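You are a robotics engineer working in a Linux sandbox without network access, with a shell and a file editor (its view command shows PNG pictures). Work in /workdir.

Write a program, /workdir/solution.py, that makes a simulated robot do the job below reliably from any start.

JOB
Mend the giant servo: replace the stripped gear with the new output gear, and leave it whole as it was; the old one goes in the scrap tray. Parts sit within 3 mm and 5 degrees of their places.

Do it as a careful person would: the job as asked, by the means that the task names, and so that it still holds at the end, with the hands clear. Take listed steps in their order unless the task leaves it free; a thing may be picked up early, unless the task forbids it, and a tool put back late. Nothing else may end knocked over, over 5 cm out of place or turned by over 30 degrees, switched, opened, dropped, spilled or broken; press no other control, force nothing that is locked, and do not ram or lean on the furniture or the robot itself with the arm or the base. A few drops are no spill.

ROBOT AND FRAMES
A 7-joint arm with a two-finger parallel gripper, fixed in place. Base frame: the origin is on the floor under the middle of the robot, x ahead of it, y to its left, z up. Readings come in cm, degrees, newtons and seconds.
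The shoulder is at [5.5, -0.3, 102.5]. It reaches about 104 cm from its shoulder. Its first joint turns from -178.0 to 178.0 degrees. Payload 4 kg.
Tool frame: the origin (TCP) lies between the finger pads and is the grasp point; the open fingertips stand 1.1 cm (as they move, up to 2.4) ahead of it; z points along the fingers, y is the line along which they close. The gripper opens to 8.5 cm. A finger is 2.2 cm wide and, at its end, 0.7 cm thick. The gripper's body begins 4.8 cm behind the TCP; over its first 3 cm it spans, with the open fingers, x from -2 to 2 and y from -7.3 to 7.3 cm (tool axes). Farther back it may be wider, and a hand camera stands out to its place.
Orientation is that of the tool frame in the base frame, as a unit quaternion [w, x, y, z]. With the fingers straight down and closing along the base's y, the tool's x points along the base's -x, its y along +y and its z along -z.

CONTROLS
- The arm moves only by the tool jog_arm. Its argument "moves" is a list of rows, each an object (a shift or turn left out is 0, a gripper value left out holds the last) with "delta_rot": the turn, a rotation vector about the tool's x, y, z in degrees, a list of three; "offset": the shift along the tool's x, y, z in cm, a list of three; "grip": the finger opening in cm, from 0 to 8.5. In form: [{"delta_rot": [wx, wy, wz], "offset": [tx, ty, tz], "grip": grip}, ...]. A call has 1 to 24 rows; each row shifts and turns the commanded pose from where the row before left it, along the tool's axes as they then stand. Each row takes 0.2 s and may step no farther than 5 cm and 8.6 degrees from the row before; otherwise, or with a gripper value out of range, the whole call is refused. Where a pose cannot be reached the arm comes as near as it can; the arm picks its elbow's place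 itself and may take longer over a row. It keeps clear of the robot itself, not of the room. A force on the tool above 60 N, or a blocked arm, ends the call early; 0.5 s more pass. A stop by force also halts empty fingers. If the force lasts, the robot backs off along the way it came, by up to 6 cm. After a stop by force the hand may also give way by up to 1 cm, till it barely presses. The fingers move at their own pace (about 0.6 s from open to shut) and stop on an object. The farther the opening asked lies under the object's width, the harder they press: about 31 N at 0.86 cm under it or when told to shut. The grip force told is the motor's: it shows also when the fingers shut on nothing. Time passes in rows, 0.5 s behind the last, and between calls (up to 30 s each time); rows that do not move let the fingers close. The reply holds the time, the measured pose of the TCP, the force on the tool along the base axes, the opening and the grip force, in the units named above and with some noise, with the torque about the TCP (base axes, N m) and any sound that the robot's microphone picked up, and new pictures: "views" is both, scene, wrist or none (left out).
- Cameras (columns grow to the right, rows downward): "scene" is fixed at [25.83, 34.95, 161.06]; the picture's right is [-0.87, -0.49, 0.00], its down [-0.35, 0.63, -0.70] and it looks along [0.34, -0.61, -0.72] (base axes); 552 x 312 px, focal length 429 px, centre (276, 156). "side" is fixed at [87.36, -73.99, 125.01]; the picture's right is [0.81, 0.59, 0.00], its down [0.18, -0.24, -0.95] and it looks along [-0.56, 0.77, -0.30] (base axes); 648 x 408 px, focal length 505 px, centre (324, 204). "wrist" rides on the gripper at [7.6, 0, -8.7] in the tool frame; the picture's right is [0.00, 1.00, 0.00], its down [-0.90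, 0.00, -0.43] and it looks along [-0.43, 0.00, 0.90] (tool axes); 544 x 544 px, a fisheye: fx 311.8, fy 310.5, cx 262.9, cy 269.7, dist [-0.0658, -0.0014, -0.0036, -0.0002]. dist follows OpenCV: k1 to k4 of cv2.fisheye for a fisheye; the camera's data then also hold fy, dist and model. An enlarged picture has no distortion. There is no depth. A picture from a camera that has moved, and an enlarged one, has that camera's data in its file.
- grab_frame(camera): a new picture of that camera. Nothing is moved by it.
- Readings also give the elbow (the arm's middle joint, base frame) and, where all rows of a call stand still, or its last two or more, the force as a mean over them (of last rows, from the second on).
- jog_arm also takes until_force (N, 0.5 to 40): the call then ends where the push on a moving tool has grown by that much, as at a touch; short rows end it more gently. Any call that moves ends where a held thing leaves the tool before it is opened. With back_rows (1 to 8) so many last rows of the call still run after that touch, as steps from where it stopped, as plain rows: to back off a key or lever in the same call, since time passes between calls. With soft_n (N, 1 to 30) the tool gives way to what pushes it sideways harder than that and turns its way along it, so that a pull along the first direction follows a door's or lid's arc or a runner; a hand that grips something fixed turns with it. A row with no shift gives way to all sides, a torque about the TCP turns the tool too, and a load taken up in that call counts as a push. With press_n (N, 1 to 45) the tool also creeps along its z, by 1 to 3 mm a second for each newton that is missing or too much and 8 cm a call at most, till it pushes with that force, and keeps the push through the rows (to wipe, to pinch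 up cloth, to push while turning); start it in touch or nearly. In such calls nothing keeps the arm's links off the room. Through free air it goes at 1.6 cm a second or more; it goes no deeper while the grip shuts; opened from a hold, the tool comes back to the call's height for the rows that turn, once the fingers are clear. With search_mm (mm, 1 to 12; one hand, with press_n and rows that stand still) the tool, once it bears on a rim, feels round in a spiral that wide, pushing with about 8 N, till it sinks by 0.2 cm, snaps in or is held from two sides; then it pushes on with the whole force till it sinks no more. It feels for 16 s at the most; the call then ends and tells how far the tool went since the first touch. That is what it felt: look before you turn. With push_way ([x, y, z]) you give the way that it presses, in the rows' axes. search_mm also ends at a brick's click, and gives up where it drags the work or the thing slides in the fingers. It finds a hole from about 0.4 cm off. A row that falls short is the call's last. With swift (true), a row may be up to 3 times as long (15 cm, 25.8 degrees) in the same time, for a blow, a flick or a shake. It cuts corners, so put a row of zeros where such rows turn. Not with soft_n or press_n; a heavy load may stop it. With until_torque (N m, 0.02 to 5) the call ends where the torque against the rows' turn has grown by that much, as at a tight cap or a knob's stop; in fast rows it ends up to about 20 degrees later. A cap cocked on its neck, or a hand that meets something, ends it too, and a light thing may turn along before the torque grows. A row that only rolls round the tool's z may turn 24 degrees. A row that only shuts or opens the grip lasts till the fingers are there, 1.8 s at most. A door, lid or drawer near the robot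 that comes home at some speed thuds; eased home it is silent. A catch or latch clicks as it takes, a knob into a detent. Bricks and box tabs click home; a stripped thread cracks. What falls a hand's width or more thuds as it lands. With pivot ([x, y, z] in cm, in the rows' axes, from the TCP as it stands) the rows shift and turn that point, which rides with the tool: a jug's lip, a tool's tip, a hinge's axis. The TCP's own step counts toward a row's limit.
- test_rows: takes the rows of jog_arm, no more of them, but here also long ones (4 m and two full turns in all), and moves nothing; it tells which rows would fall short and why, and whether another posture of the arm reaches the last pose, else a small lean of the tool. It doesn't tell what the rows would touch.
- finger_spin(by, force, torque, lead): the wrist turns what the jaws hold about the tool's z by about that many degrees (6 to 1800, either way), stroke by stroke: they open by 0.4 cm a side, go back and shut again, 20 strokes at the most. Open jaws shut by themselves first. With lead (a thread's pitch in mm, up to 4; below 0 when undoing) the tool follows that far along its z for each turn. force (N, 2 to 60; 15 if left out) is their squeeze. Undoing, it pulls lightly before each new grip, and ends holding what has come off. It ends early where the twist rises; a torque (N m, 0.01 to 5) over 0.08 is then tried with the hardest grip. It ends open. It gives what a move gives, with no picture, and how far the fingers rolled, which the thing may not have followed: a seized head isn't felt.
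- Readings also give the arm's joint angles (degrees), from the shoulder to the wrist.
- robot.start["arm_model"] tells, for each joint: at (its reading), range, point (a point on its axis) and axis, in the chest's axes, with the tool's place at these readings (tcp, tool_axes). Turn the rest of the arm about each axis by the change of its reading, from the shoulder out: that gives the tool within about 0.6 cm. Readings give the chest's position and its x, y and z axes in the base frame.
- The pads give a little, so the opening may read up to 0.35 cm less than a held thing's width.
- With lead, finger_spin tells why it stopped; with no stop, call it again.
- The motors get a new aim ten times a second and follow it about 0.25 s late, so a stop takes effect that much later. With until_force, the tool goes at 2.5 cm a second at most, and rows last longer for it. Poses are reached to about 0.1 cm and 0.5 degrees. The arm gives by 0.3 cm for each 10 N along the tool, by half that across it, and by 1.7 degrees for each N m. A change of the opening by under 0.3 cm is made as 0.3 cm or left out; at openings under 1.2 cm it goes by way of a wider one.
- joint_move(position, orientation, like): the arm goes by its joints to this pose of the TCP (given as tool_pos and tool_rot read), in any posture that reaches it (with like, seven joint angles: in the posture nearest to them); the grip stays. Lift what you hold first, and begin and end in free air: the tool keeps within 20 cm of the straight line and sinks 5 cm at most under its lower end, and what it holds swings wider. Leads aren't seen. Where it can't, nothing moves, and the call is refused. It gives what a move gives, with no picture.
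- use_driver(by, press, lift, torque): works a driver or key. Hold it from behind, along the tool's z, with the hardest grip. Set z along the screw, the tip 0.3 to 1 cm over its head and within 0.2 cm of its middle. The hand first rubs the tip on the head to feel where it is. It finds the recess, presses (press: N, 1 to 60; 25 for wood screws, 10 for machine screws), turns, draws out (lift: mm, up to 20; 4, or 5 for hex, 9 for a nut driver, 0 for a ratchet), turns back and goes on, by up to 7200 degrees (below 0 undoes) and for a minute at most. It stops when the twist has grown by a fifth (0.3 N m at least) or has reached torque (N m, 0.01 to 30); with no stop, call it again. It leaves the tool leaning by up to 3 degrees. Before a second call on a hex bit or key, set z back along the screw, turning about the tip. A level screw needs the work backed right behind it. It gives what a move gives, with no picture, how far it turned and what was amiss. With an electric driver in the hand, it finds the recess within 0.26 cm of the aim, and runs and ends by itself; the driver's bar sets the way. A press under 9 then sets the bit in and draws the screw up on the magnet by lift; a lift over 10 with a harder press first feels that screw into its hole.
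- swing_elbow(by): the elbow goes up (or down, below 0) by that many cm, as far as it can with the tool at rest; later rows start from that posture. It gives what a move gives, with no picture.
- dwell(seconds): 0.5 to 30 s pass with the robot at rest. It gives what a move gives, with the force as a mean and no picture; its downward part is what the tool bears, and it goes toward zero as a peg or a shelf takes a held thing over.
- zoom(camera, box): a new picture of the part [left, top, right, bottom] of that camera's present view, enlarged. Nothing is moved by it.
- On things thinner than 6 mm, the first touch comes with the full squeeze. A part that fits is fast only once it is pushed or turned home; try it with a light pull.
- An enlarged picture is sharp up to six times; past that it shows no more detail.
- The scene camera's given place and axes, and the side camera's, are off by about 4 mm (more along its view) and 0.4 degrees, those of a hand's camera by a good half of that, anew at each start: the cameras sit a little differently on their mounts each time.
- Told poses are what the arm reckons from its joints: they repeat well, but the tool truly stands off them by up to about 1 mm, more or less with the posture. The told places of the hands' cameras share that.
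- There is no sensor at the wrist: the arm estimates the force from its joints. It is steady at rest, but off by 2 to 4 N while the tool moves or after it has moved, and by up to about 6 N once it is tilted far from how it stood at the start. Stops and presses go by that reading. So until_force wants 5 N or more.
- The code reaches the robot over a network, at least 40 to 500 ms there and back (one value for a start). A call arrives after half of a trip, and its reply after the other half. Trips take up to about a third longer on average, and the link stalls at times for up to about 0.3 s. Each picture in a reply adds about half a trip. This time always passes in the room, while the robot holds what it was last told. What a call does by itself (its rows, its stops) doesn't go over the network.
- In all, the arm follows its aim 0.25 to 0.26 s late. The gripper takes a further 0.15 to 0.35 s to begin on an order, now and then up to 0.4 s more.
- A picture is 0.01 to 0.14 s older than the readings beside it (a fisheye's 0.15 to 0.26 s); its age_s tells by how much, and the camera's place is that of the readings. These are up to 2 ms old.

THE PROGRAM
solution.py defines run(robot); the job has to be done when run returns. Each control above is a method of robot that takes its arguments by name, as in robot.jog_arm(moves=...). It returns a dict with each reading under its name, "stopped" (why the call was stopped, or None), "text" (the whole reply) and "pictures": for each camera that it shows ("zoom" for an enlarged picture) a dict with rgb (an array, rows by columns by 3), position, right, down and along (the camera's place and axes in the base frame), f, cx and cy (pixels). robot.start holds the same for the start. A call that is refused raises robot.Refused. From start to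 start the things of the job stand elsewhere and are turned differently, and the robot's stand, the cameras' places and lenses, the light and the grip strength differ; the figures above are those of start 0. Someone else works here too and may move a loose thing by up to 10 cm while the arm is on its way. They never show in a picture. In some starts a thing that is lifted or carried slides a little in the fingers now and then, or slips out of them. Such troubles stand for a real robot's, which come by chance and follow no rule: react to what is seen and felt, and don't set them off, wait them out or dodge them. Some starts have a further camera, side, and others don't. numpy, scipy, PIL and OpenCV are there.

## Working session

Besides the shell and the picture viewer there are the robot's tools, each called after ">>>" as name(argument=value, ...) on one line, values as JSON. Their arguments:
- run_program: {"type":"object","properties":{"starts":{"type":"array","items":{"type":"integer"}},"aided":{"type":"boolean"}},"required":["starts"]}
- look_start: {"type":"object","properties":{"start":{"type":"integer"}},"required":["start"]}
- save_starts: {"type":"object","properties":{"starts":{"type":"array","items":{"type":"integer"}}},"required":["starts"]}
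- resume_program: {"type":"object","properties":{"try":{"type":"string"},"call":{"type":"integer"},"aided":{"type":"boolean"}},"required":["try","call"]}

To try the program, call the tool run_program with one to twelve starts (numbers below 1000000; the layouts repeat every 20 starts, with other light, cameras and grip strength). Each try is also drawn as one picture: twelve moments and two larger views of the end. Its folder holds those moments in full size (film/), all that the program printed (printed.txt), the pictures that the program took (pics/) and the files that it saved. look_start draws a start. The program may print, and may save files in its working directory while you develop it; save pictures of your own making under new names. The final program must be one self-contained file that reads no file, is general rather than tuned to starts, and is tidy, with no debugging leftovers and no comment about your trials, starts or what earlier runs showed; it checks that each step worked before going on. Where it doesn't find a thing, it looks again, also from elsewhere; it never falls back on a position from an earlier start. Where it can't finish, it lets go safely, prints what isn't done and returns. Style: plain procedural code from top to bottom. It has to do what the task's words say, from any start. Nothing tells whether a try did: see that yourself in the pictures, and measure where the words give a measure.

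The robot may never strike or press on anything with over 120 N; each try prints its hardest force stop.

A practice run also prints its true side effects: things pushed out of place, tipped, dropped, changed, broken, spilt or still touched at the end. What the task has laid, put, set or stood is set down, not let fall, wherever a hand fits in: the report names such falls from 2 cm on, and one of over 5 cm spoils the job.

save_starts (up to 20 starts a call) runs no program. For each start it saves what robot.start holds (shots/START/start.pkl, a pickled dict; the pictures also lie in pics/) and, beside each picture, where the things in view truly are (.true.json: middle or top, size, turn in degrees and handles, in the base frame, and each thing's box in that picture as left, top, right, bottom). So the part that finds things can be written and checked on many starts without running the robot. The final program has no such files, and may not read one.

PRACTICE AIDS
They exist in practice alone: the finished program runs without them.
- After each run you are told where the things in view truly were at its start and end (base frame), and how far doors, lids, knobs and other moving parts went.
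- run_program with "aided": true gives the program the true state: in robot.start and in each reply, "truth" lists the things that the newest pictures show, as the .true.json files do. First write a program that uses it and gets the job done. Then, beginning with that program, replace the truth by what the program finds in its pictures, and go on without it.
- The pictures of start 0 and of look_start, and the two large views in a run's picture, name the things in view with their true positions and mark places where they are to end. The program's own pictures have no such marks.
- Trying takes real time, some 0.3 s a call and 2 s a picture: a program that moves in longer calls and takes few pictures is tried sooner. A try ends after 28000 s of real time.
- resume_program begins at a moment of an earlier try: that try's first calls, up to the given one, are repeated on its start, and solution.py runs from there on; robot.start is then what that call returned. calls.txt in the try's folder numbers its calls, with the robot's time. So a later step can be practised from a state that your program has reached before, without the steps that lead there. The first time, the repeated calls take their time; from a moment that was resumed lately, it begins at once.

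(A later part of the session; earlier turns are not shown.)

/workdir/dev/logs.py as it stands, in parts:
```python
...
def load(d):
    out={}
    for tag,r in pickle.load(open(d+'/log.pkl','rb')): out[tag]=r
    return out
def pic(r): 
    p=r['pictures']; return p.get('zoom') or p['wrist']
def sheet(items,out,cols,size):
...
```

View /workdir/dev/s.png

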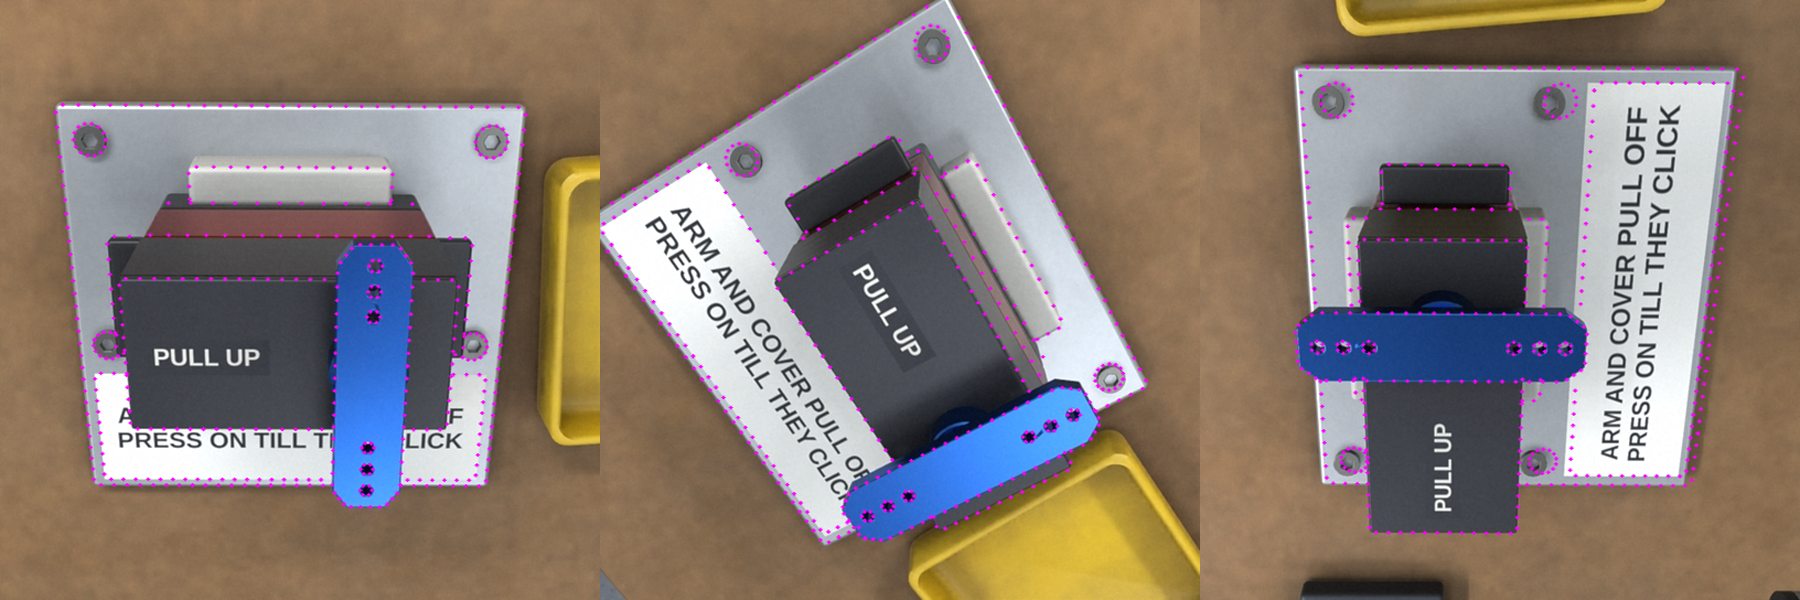

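```bash
cd /workdir && ls && ls dev src runs && cat src/10_geometry.py && cat src/30_fit.py
```

```text
dev
pics
runs
shots
solution.py
src
start0
dev:
base.py
collect.py
core.py
dims.py
geo0.py
logs.py
s.png
s2.png
scenes0.png
scenes1.png
sheet.py

runs:
002_start0
003_start0
004_start0
005_start0
006_start0
007_start1
007_start4
008_start14
008_start16
008_start18
008_start19
008_start2
008_start3
008_start7
008_start9

src:
10_geometry.py
30_fit.py
# ---------------------------------------------------------------- geometry

def pose(p=(0, 0, 0), R=np.eye(3)):
    X = np.eye(4)
    X[:3, :3], X[:3, 3] = R, p
    return X


def turn(axis, degrees):
    """Rotation about "x", "y", "z" or a unit vector."""
    if isinstance(axis, str):
        axis = np.eye(3)["xyz".index(axis)]
    return cv2.Rodrigues(np.radians(degrees) * np.asarray(axis, float))[0]


def twist(v):
    """Pose from a shift in cm and a rotation vector in degrees."""
    return pose(v[:3], cv2.Rodrigues(np.radians(v[3:6]))[0])


def rotvec(R):
    return Rotation.from_matrix(R).as_rotvec(degrees=True)


def apply(X, P):
    return np.asarray(P, float) @ X[:3, :3].T + X[:3, 3]


def unit(v):
    return v / (norm(v, axis=-1, keepdims=True) + 1e-12)


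def wrap(degrees):
    return (degrees + 180) % 360 - 180


def heading(v):
    return np.degrees(np.arctan2(v[1], v[0]))


def between(a, b):
    return np.degrees(np.arccos(np.clip(unit(a) @ unit(b), -1, 1)))


def ramp(x, low, high):
    return np.clip((x - low) / (high - low), 0, 1)


def box(x, y, z):
    """A solid is a row per face (outward normal, offset) and a list of corners."""
    faces = [[-1, 0, 0, -x[0]], [1, 0, 0, x[1]], [0, -1, 0, -y[0]], [0, 1, 0, y[1]], [0, 0, -1, -z[0]], [0, 0, 1, z[1]]]
    return np.array(faces, float), np.array([[a, b, c] for a in x for b in y for c in z], float)


def cylinder(x, y, radius, z):
    a = np.arange(16) * np.pi / 8
    faces = [[c, s, 0, c * x + s * y + radius * 0.985] for c, s in zip(np.cos(a), np.sin(a))]
    corners = [[x + radius * c, y + radius * s, h] for c, s in zip(np.cos(a), np.sin(a)) for h in z]
    return np.array(faces + [[0, 0, -1, -z[0]], [0, 0, 1, z[1]]]), np.array(corners)


def placed(solids, X):
    out = []
    for faces, corners in solids:
        normals = faces[:, :3] @ X[:3, :3].T
        out.append((np.c_[normals, faces[:, 3] + normals @ X[:3, 3]], apply(X, corners)))
    return out


def in_sight(P, eye, solids):
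    """Which of the points no solid hides from the eye."""
    seen = np.ones(len(P), bool)
    for faces, _ in solids:
        rate = (eye - P) @ faces[:, :3].T
        room = faces[:, 3] - 0.03 - P @ faces[:, :3].T
        t = room / np.where(np.abs(rate) < 1e-9, 1e-9, rate)
        enter = np.where(rate <= -1e-9, t, 0).max(1)
        leave = np.where(rate > -1e-9, t, 1).min(1)
        seen &= enter >= leave
    return seen


def line(a, b, step):
    """Edge samples: a row per point (place, direction)."""
    a, b = np.array(a, float), np.array(b, float)
    n = max(1, int(round(norm(b - a) / step)))
    return np.c_[a + np.outer((np.arange(n) + 0.5) / n, b - a), np.tile(unit(b - a), (n, 1))]


def outline(corners, z, step):
    return np.vstack([line([*a, z], [*b, z], step) for a, b in zip(corners, np.roll(corners, -1, 0))])


def oblong(x, y, z, step):
    return outline([[x[0], y[0]], [x[1], y[0]], [x[1], y[1]], [x[0], y[1]]], z, step)


def ring(x, y, radius, z, n):
    a = np.arange(n) * 2 * np.pi / n
    return np.c_[x + radius * np.cos(a), y + radius * np.sin(a), np.full(n, z), -np.sin(a), np.cos(a), np.zeros(n)]


def patch(x, y, z, n=(5, 3, 1)):
    """A grid of points in a block."""
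    axes = [np.linspace(np.min(r), np.max(r), k) if np.ndim(r) else [r] for r, k in zip((x, y, z), n)]
    return np.stack(np.meshgrid(*axes), -1).reshape(-1, 3).astype(float)
# ---------------------------------------------------------------- pictures and edge fitting

def told_camera(pic):
    return pose(pic["position"], np.c_[pic["right"], pic["down"], pic["along"]])


def project(pic, Q):
    """Pixels of points given in the camera's frame."""
    x, y, z = Q[..., 0], Q[..., 1], Q[..., 2]
    if pic.get("model") == "fisheye":
        r = np.hypot(x, y) + 1e-9
        a = np.arctan2(r, z)
        s = a * np.polyval([*pic["dist"][::-1], 1], a * a) / r
    else:
        s = 1 / np.maximum(z, 0.01)
    return np.stack([pic["cx"] + pic["f"] * s * x, pic["cy"] + pic.get("fy", pic["f"]) * s * y], -1) - 0.5


def in_frame(pic, uv, margin=2):
    h, w = pic["rgb"].shape[:2]
    inside = (uv[..., 0] > margin) & (uv[..., 0] < w - 1 - margin) & (uv[..., 1] > margin) & (uv[..., 1] < h - 1 - margin)
    if pic.get("model") == "fisheye":
        inside &= np.hypot(uv[..., 0] - pic["cx"], uv[..., 1] - pic["cy"]) < 0.93 * pic["f"]
    return inside


def sample(image, uv):
    uv = uv.astype(np.float32)
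    return cv2.remap(image, uv[..., 0], uv[..., 1], cv2.INTER_LINEAR, borderMode=cv2.BORDER_CONSTANT)


def slopes(pic, blur=1.0):
    """Brightness slopes of the three colours along the columns and the rows."""
    if ("slopes", blur) not in pic:
        level = cv2.GaussianBlur(np.log(pic["rgb"].astype(np.float32) + 25), (0, 0), blur)
        pic["slopes", blur] = [cv2.Sobel(level, cv2.CV_32F, *d) * blur / 8 for d in ((1, 0), (0, 1))]
    return pic["slopes", blur]


def edges_in_view(pic, shape, M):
    """Pixels and normals of the shape's edge samples, M being its pose in the camera's frame."""
    E = shape["edges"]
    Q = apply(M, E[:, :3])
    uv = project(pic, Q)
    along = project(pic, Q + 0.01 * E[:, 3:] @ M[:3, :3].T) - uv
    scale = pic["f"] / norm(Q, axis=1)
    seen = in_frame(pic, uv) & (norm(along, axis=1) > 0.002 * scale)
    seen &= in_sight(E[:, :3], inv(M)[:3, 3], shape["solids"]) & in_sight(Q, np.zeros(3), pic["blockers"])
    return seen, uv[seen], unit(along[seen]) @ [[0, 1], [-1, 0]], np.median(scale)


def match_edges(pic, shape, M, reach):
    """For each visible edge sample: the nearest clear edge in the picture, within reach (cm)."""
    seen, uv, normal, scale = edges_in_view(pic, shape, M)
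    if not seen.any():
        return seen, uv, normal, np.zeros(0), np.zeros(0), scale
    width = max(2.0, reach * scale)
    steps = np.linspace(-width, width, 2 * int(min(width * 1.5, 25)) + 1)
    gx, gy = (sample(g, uv[:, None] + steps[:, None] * normal[:, None]) for g in slopes(pic))
    nx, ny = normal[:, 0, None, None], normal[:, 1, None, None]
    across = norm(gx * nx + gy * ny, axis=2)
    clear = np.maximum(across - norm(gx * ny - gy * nx, axis=2) - 0.008, 0)
    strength = (clear / (clear + 0.04))[:, 1:-1]
    left, mid, right = across[:, :-2], across[:, 1:-1], across[:, 2:]
    merit = strength * ((mid >= left) & (mid > right)) * np.exp(-(steps[1:-1] / width) ** 2 * 1.5)
    i, k = np.arange(len(uv)), merit.argmax(1)
    shift = 0.5 * (right - left)[i, k] / np.maximum((2 * mid - left - right)[i, k], 1e-6)
    offset = steps[1:-1][k] + np.clip(shift, -0.5, 0.5) * (steps[1] - steps[0])
    return seen, uv + offset[:, None] * normal, normal, offset, strength[i, k] * (merit[i, k] > 0), scale


def fit_edges(pics, shape, place, spread, reaches):
    """Fit the numbers x so that the shape, at place(x) in each camera's frame, lies on the pictures' edges.

    spread tells how far each number may stray from 0. Returns x and the share of edges that were found."""
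    x, spread = np.zeros(len(spread)), np.array(spread, float)
    for reach in reaches:
        found = [match_edges(pic, shape, M, reach) for pic, M in zip(pics, place(x))]

        def misses(x):
            return np.concatenate([((project(pic, apply(M, shape["edges"][f[0], :3])) - f[1]) * f[2]).sum(1)
                                   for pic, M, f in zip(pics, place(x), found)])
        strength = np.concatenate([f[4] for f in found])
        if len(strength) < 12:
            return x, 0.0
        slack = np.concatenate([np.full(len(f[4]), max(0.6, 0.25 * reach * f[5])) for f in found])
        miss = misses(x)
        J = np.stack([(misses(x + 0.01 * e) - miss) / 0.01 for e in np.eye(len(x))], 1)
        step = np.zeros(len(x))
        for _ in range(4):
            w = strength / (slack ** 2 + (miss + J @ step) ** 2) / 4
            step = -np.linalg.solve(J.T @ (J * w[:, None]) + np.diag(spread ** -2), J.T @ (w * miss) + x / spread ** 2)
        x = x + step
    found = [match_edges(pic, shape, M, 0.03) for pic, M in zip(pics, place(x))]
    hits = [ramp(f[4], 0.05, 0.35) * (np.abs(f[3]) < max(1.0, 0.015 * f[5])) for f in found]
    return x, float(np.concatenate(hits).sum() / max(sum(len(h) for h in hits), 0.15 * len(shape["edges"])))
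```

```bash
cd /workdir && cat dev/collect.py && cat dev/core.py dev/logs.py dev/dims.py
```

```text
import numpy as np, cv2, pickle
from scipy.spatial.transform import Rotation as Rot
S = {}; LOG = []; NOTES = []
def print(*a): NOTES.append(" ".join(str(x) for x in a))
def rz(a): return Rot.from_euler("z", a, degrees=True).as_matrix()
def wrap(a): return (a + 180) % 360 - 180
def rot_of(r):
    w, x, y, z = r["tool_rot"]
    return Rot.from_quat([x, y, z, w]).as_matrix()
def hand(psi): return rz(psi) @ np.diag([1.0, -1.0, -1.0])
def az(p): return np.degrees(np.arctan2(p[1], p[0] - 6))
def head(R): return np.degrees(np.arctan2(R[0, 1], -R[1, 1]))
def note(tag, r):
    ex = [l[:120] for l in r["text"].split("\n") if not l.startswith(("t:", "tool_", "ft_force", "wrist_t", "finger_gap", "grip_force", "joint", "elbow", "chest", "mean", "stopped in"))]
    if ex or r["stopped"] or tag[0] == "!": print(tag, r["tool_pos"], r["ft_force"], r["finger_gap"], r["t"], (r["stopped"] or "")[:110], ex)
def goto(robot, p, R=None, grip=None, step=4.0, turn=8.0, still=0, tag="goto", **kw):
    p0, R0 = S["p"], S["R"]; p = np.array(p, float)
    if R is None: R = R0
    j7 = S["r"]["joint angles"][6]
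    now = j7 + wrap(head(R0) - az(p0) - j7)
    dpsi = az(p) + wrap(head(R) - az(p)) - az(p0) - now
    rv = Rot.from_matrix((rz(dpsi) @ R0).T @ R).as_rotvec(degrees=True)
    n = int(max(1, np.ceil(np.linalg.norm(p - p0) / step), np.ceil((abs(dpsi) + np.linalg.norm(rv)) / turn)))
    Rs = [rz(dpsi * i / n) @ R0 @ Rot.from_rotvec(rv * i / n, degrees=True).as_matrix() for i in range(n + 1)]
    rows = []
    for i in range(n):
        row = {"offset": (Rs[i].T @ (p - p0) / n).tolist(), "delta_rot": Rot.from_matrix(Rs[i].T @ Rs[i + 1]).as_rotvec(degrees=True).tolist()}
        if grip is not None: row["grip"] = grip
        rows.append(row)
    rows += [{"offset": [0, 0, 0]}] * still
    for i in range(0, len(rows), 24):
        r = robot.jog_arm(moves=rows[i:i + 24], **kw); S["r"] = r
        note(tag, r)
        if r["stopped"]: break
    S["p"], S["R"] = p, R
    if r["stopped"] or "out of reach" in r["text"]:
        S["p"] = np.array(r["tool_pos"]); 
        if abs(dpsi) > 1: S["R"] = rot_of(r)
    return r
def grip(robot, g):
    r = robot.jog_arm(moves=[{"grip": g}]); S["r"] = r; note("grip", r); return r
def project(c, P):
    d = np.atleast_2d(P) - c["position"]
    x, y, z = d @ c["right"], d @ c["down"], d @ c["along"]
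    rr = np.hypot(x, y) + 1e-12; th = np.arctan2(rr, z); k = c["dist"]
    td = th * (1 + k[0] * th**2 + k[1] * th**4 + k[2] * th**6 + k[3] * th**8)
    return np.stack([c["cx"] + c["f"] * td * x / rr, c["cy"] + c["fy"] * td * y / rr], -1)
T = {}
def keep(tag, r):
    LOG.append((tag, r))
    for a in r["truth"]:
        if "centre" in a and a["name"] in ("output gear", "gear cover", "output arm", "stripped gear", "scrap tray", "spare part peg"):
            o = T.get(a["name"])
            if o and a["name"] != S.get("held") and (np.linalg.norm(np.subtract(o["centre"], a["centre"])) > 0.25 or abs(o["tilt"] - a["tilt"]) > 3): print("MOVED", tag, a["name"], o["centre"], o["yaw"], o["tilt"], "->", a["centre"], a["yaw"], a["tilt"], r["t"])
            T[a["name"]] = a
def shot(robot, tag, P=None, half=3):
    r = robot.grab_frame(camera="wrist"); keep(tag + ".full", r)
    if P is None: return
    c = r["pictures"]["wrist"]; u, v = project(c, P)[0]
    h = max(45, half * 312 / np.linalg.norm(P - c["position"]))
    keep(tag, robot.zoom(camera="wrist", box=[int(max(0, u - h)), int(max(0, v - h)), int(min(544, u + h)), int(min(544, v + h))]))
def C(n): return np.array(T[n]["centre"])
def inhand(tag):
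    a = T[S["held"]]; R = rot_of(S["r"])
    print("  inhand", tag, S["held"], np.round(R.T @ (a["centre"] - np.array(S["r"]["tool_pos"])), 1), "yaw", round(wrap(a["yaw"] - head(R))), "tilt", a["tilt"], "gap", S["r"]["finger_gap"])
def best(p, psi): return min((psi, psi + 180), key=lambda a: abs(wrap(a - az(p))) + (0.1 if a != psi else 0) - (60 if a == psi else 0))
def pick(robot, n, psi, dz, op, half, tag):
    off = -1.6 * rz(psi)[:, 0] if n == "output arm" else np.zeros(3)
    goto(robot, [*S["p"][:2], 102])
    goto(robot, [*C(n)[:2], 102], hand(psi), grip=op); shot(robot, tag + ".high", C(n), half)
    goto(robot, C(n) + [0, 0, dz + 4.5] if C(n)[2] < 90 and n != "output gear" or C(n)[2] > 90 else [*C(n)[:2], 98], still=1); shot(robot, tag + ".hover", C(n), half)
    goto(robot, [*(C(n) + off)[:2], S["p"][2]])
    goto(robot, C(n) + off + [0, 0, dz], step=1.5, still=1)
    grip(robot, 0); S["held"] = n; shot(robot, tag + ".gripped", C(n), half); inhand("gripped")
    goto(robot, S["p"] + [0, 0, 2], step=0.4); goto(robot, [*S["p"][:2], 102], step=2)
    shot(robot, tag + ".lifted", S["p"] - off - [0, 0, dz], half); inhand("lifted")
def place(robot, xy, z, op, tag):
    goto(robot, [*xy, 102], step=3); shot(robot, tag + ".carried"); inhand("carried")
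    goto(robot, [*xy, z + 1], step=2); goto(robot, [*xy, z - 1], step=0.25, until_force=6, tag="place")
    grip(robot, op); shot(robot, tag + ".placed"); S["held"] = None; goto(robot, [*xy, 102], step=2)
def fit_on(robot, home, psi, dz, rise, op, half, force, tag):
    n = S["held"]
    off = -1.6 * rz(psi)[:, 0] if n == "output arm" else np.zeros(3)
    goto(robot, home + off + [0, 0, dz + rise + 2], hand(psi), step=3)
    goto(robot, home + off + [0, 0, dz + rise], step=1, still=1); shot(robot, tag + ".over", S["p"] - off - [0, 0, dz], half); inhand("over")
    if np.linalg.norm((home - C(n))[:2]) > 1.5: raise SystemExit
    goto(robot, S["p"] + [*(home - C(n))[:2], 0], still=1)
    r = goto(robot, S["p"] - [0, 0, rise + 1], step=0.25, until_force=6, tag="!ins")
    shot(robot, tag + ".on", home, half); print("   at", T[n]["centre"], T[n]["yaw"], T[n]["tilt"])
    grip(robot, op); S["held"] = None
    top = home[2] + (0.65 if n == "output arm" else 1.55)
    goto(robot, [*S["p"][:2], top + 4.2], step=2); shot(robot, tag + ".loose", home, half)
    if force and C(n)[2] < home[2] + 0.35:
        goto(robot, [*home[:2], top + 4.2], grip=0 if n == "output arm" else 1.3, still=3)
        goto(robot, [*home[:2], top + 2], step=0.25, until_force=6, tag="!touch")
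        for f in (14, 18, 22, 26, 30, 34):
            r = robot.jog_arm(moves=[{"offset": [0, 0, 0]}] * 6, press_n=f); note("!press%d" % f, r)
            if "snap" in r["text"]: break
        r = robot.jog_arm(moves=[{"offset": [0, 0, 0]}] * 10, press_n=2); note("!ease", r); S["p"] = np.array(r["tool_pos"]); S["r"] = r
        goto(robot, [*home[:2], top + 6], step=2)
    grip(robot, 8.5); shot(robot, tag + ".home", home, half)
def run(robot):
    try: job(robot)
    except SystemExit: print("LOST")
    finally:
        pickle.dump(LOG, open("log.pkl", "wb")); open("notes.txt", "w").write("\n".join(NOTES) + "\n")
def job(robot):
    r = robot.start; S.update(r=r, p=np.array(r["tool_pos"]), R=rot_of(r)); keep("start", r)
    cov, arm, sy = C("gear cover"), C("output arm"), T["gear cover"]["yaw"]
    pa, pc = best(cov, sy + 90), best(cov, sy)
    goto(robot, [*(cov[:2] - rz(pa)[:2, 0] * 0), 118], hand(pa), still=1, tag="!over"); print(S["r"]["joint angles"]); shot(robot, "overview", cov, 22)
    for k, psi in enumerate((pa, pa + (60 if wrap(pc - pa) < 0 else -60), pc)):
        goto(robot, cov + [0, 0, 11], hand(psi), still=1); shot(robot, "servo%d" % k, cov + rz(sy) @ [0, -1, -3], 7)
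    spots = [cov + rz(sy) @ [x, y, 0] for x, y in ((-13, -7), (-20, -7), (-20, 1), (-27, -6), (-20, 8), (-27, 2), (12, -6), (-12, 8))]
    spots = [s for s in spots if all(np.linalg.norm((s - C(n))[:2]) > 7.5 for n in ("output gear", "spare part peg") if n in T)]
    s1 = spots[0]; s2 = next(s for s in spots if np.linalg.norm(s - s1) > 9)
    pick(robot, "output arm", pa, 2.1, 3.2, 3.3, "arm"); place(robot, s1[:2], 88.8, 3.2, "arm")
    pick(robot, "gear cover", pc, 1.8, 5.5, 4, "cover"); place(robot, s2[:2], 89.3, 5.5, "cover")
    goto(robot, cov + [0, 0, 8], hand(pc), still=1); shot(robot, "open", cov - [0, 0, 2], 7)
    old = C("stripped gear")
    pick(robot, "stripped gear", pc, 2.45, 2.8, 2, "old"); goto(robot, [*C("scrap tray")[:2], 102]); shot(robot, "tray", C("scrap tray"), 6); place(robot, C("scrap tray")[:2], 89.6, 2.6, "old")
    d = rz(-sy) @ (C("output gear") - cov)
    pg = pc if abs(d[0]) > 6 else (sy + 90 if d[1] > 0 else sy - 90)
    if abs(wrap(pg - az(cov))) > 150: pg += 180
    pick(robot, "output gear", pg, 2.45, 3.6, 2, "new")
    if T["output gear"]["tilt"] > 4:
        s3 = next(s for s in spots if np.linalg.norm(s - s1) > 6.9 and np.linalg.norm(s - s2) > 6.9)
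        place(robot, s3[:2], 89.4, 3, "new"); pick(robot, "output gear", pg, 2.45, 3.6, 2, "new3")
    if T["output gear"]["tilt"] < 5: fit_on(robot, old, pc, 2.45, 3.0, 2.6, 2, 0, "new")
    else: place(robot, s3[:2], 89.4, 3, "new")
    pick(robot, "gear cover", pc, 1.8, 5.5, 4, "cover2"); fit_on(robot, cov, pc, 1.8, 4.5, 5.5, 4, 26, "cover2")
    pick(robot, "output arm", pa, 2.1, 3.2, 3.3, "arm2"); fit_on(robot, arm, pa, 2.1, 1.5, 3.2, 3.3, 26, "arm2")
    goto(robot, cov + [0, 0, 11], still=1); shot(robot, "end", cov, 7)
    print("END", {k: (v["centre"], v["yaw"], v["tilt"]) for k, v in T.items()})
import glob, sys
HEAD='''import cv2
import numpy as np
from numpy.linalg import inv, norm
from scipy.spatial.transform import Rotation
'''
exec(HEAD)
for _f in sorted(glob.glob('/workdir/src/[1-9]*.py')): exec(compile(open(_f).read(),_f,'exec'))
from logs import load, pic as getpic, sheet
def overlay(pic, shape, M, col=(255,0,255), im=None):
    im = pic['rgb'].copy() if im is None else im
    seen, uv, n, sc = edges_in_view(pic, shape, M)
    for p in uv: cv2.circle(im, (int(round(p[0]*8)), int(round(p[1]*8))), 9, col, -1, cv2.LINE_AA, 3)
    return im
def truth(r, name):
    for a in r['truth']:
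        if a['name']==name and 'centre' in a: return a
import pickle, glob, numpy as np, cv2
def load(d):
    out={}
    for tag,r in pickle.load(open(d+'/log.pkl','rb')): out[tag]=r
    return out
def pic(r): 
    p=r['pictures']; return p.get('zoom') or p['wrist']
def sheet(items,out,cols,size):
    ims=[]
    for lab,im in items:
        h,w=im.shape[:2]; s=size/max(h,w)
        im=cv2.resize(np.ascontiguousarray(im[:,:,::-1]),(int(w*s),int(h*s)),interpolation=cv2.INTER_AREA if s<1 else cv2.INTER_CUBIC)
        c=np.zeros((size,size,3),np.uint8); c[:im.shape[0],:im.shape[1]]=im
        cv2.putText(c,lab,(3,14),0,0.45,(0,255,255),1); ims.append(c)
    while len(ims)%cols: ims.append(np.zeros_like(ims[0]))
    cv2.imwrite(out,np.vstack([np.hstack(ims[i:i+cols]) for i in range(0,len(ims),cols)]))
import sys; sys.path.insert(0,'dev')
from core import *
import pickle
def fixline(a,b,n):
    a,b=np.array(a,float),np.array(b,float); return line(a,b,norm(b-a)/n)
def fixob(x,y,z,nx,ny):
    return np.vstack([fixline([x[0],y[0],z],[x[1],y[0],z],nx),fixline([x[0],y[1],z],[x[1],y[1],z],nx),fixline([x[0],y[0],z],[x[0],y[1],z],ny),fixline([x[1],y[0],z],[x[1],y[1],z],ny)])
D=dict(px=6.05,py1=3.7,py0=-7.7,pz=0.55,lx=5.75,ly1=-3.9,ly0=-7.45,lz=0.6,sx=5.3,sy=2.9,sr=0.43,sz=0.8,kx=2.5,ky=2.6,kz=2.2,ex=4.25,ey=1.5,ez=4.1,rz=2.2,cx=3.4,cy=1.7,cz=8.05,bz=5.0,
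       ax=2.8,ay=0.72,ac=0.35,acy=0.35,az=9.35,h1=1.45,h2=1.95,h3=2.45,hr=0.14)
def servo(d):
    g=lambda k:d[k]
    E=[fixob((-d['px'],d['px']),(d['py0'],d['py1']),d['pz'],30,30),fixob((-d['lx'],d['lx']),(d['ly0'],d['ly1']),d['lz'],30,10)]
    E+=[ring(a*d['sx'],b*d['sy'],d['sr'],d['sz'],14) for a in(-1,1) for b in(-1,1)]
    E+=[fixob((-d['kx'],d['kx']),(-d['ky'],d['ky']),d['kz'],12,16),fixob((-d['ex'],d['ex']),(-d['ey'],d['ey']),d['ez'],24,8),fixob((-3.4,3.4),(-1.7,1.7),d['rz'],12,8)]
    E+=[fixob((-d['cx'],d['cx']),(-d['cy'],d['cy']),d['cz'],24,12),fixob((-3.4,3.4),(-1.7,1.7),d['bz'],16,8)]
    c=[(d['ay'],d['ax']-d['ac']),(d['ay']-d['acy'],d['ax'])]; c=c+[(-x,y) for x,y in c[::-1]]; c=c+[(-x,-y) for x,y in c]
    E+=[fixline([1.6+a[0],a[1],d['az']],[1.6+b[0],b[1],d['az']],n) for a,b,n in zip(c,c[1:]+c[:1],[3,4,3,18]*2)]
    E+=[ring(1.6,s*d[h],d['hr'],d['az'],6) for s in(-1,1) for h in('h1','h2','h3')]
    S=[box((-3.4,3.4),(-1.7,1.7),(0.6,8.05)),box((-d['kx'],d['kx']),(-d['ky'],d['ky']),(0.6,d['kz'])),box((-d['ex'],d['ex']),(-d['ey'],d['ey']),(d['ez']-.35,d['ez'])),box((0.9,2.3),(-2.75,2.75),(8.95,9.33)),cylinder(1.6,0,.8,(8,9))]
    return dict(edges=np.vstack(E),solids=S)
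if __name__=='__main__':
    runs=[]
    for d in sorted(glob.glob('runs/007_*')+glob.glob('runs/008_*')):
        L=load(d); t=truth(L['start'],'gear cover')
        pics=[dict(getpic(L[k]),blockers=[]) for k in ('servo0','servo1','servo2','arm.high')]
        X=pose([*t['centre'][:2],86],turn('z',t['yaw']))
        sh=servo(D)
        place=lambda x:[inv(told_camera(p)@twist(x[:6]))@X@twist(np.r_[x[6:8],0,0,0,x[8]]) for p in pics]
        x,q=fit_edges(pics,sh,place,[.4]*3+[.3]*3+[.1,.1,.2],[.7,.7,.5,.4,.3,.2,.15,.1,.1,.06])
        print(d,np.round(x,2),round(q,2)); runs.append([pics,place(x)]); del L
    keys=[k for k in D if k not in('cz','cx','lz')]
    for it in range(6):
        H=np.eye(len(keys))/0.3**2; gr=np.zeros(len(keys)); sh=servo(D); dsh=[servo({**D,k:D[k]+.01})['edges'] for k in keys]; qs=[]
        for pics,Ms in runs:
            for i,p in enumerate(pics):
                M=Ms[i]; x,q=fit_edges([p],sh,lambda x:[M@twist(x)],[.1]*3+[.1]*3,[.1,.06]); M=Ms[i]=M@twist(x); qs.append(q)
                seen,tg,n,off,st,sc=match_edges(p,sh,M,[.25,.2,.12,.08,.06,.05][it])
                f=lambda E,M:((project(p,apply(M,E[seen,:3]))-tg)*n).sum(1)
                r=f(sh['edges'],M); J=np.stack([(f(E,M)-r)/.01 for E in dsh],1); K=np.stack([(f(sh['edges'],M@twist(.01*e))-r)/.01 for e in np.eye(6)],1)
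                w=st/((3 if it<2 else 1)**2+r**2); A=K.T@(K*w[:,None])+np.eye(6)/.03**2; B=J.T@(K*w[:,None])
                H+=J.T@(J*w[:,None])-B@inv(A)@B.T; gr+=J.T@(w*r)-B@inv(A)@(K.T@(w*r))
        for k,s in zip(keys,-np.linalg.solve(H,gr)): D[k]+=s
        print(np.mean(qs))
    print({k:round(float(v),3) for k,v in D.items()})
    sheet([('',overlay(p,servo(D),M)) for p,M in list(zip(*runs[3]))[:3]],'dev/s.png',3,600)
```

View /workdir/start0/pics/000_scene.png

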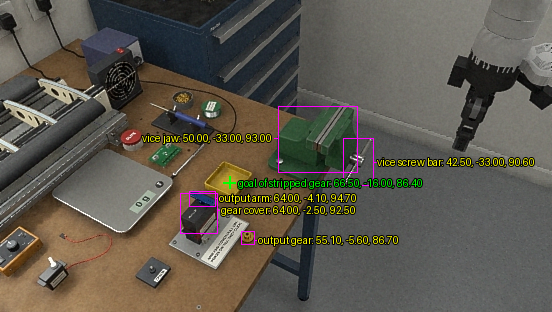

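```bash
cd /workdir && cat > dev/v.py <<'E'
import sys; sys.path.insert(0,'dev')
from logs import *
d=sys.argv[1]; L=load(d); tags=sys.argv[4:]
sheet([(t,pic(L[t])['rgb']) for t in tags],'dev/s.png',int(sys.argv[2]),int(sys.argv[3]))
E
python dev/v.py runs/008_start3 3 544 overview.full servo0 servo1 servo2.full open new.hover
```

```text
(no output)
```

View /workdir/dev/s.png

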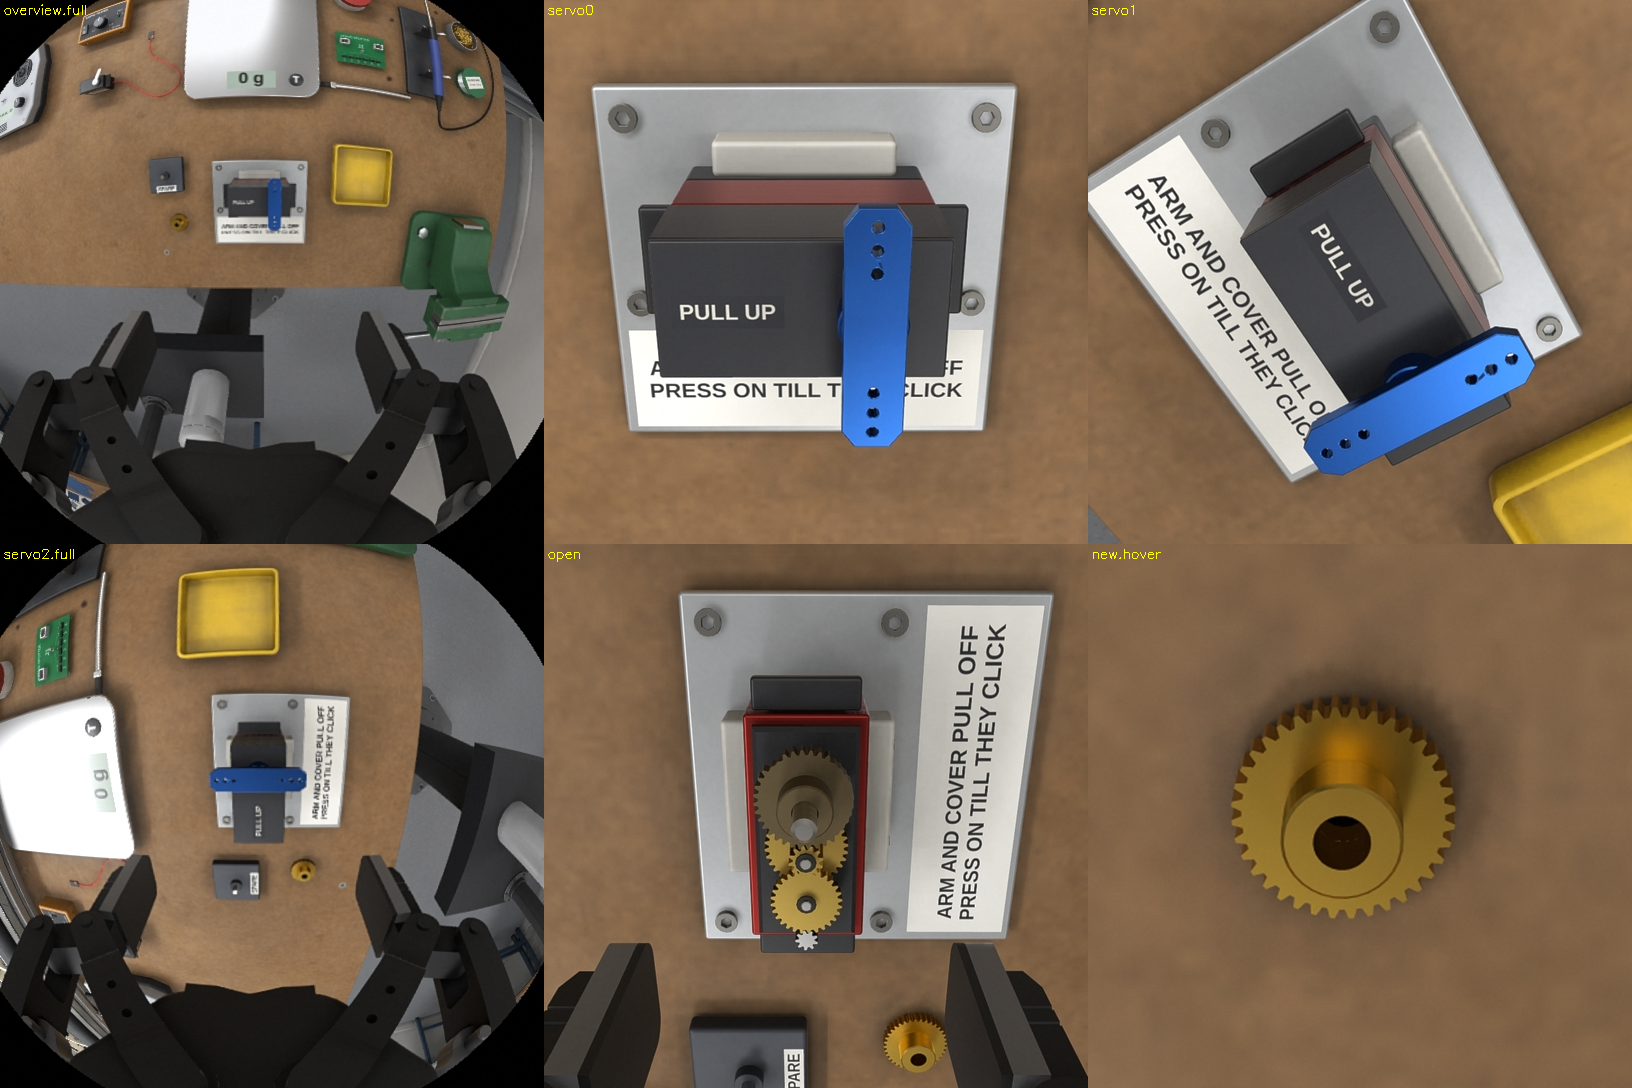

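```bash
cd /workdir && python dev/v.py runs/008_start3 4 420 arm.gripped arm.lifted.full arm2.over arm2.loose cover.gripped cover.lifted.full cover2.over cover2.loose old.gripped new.lifted new.over new.loose
```

```text
(no output)
```

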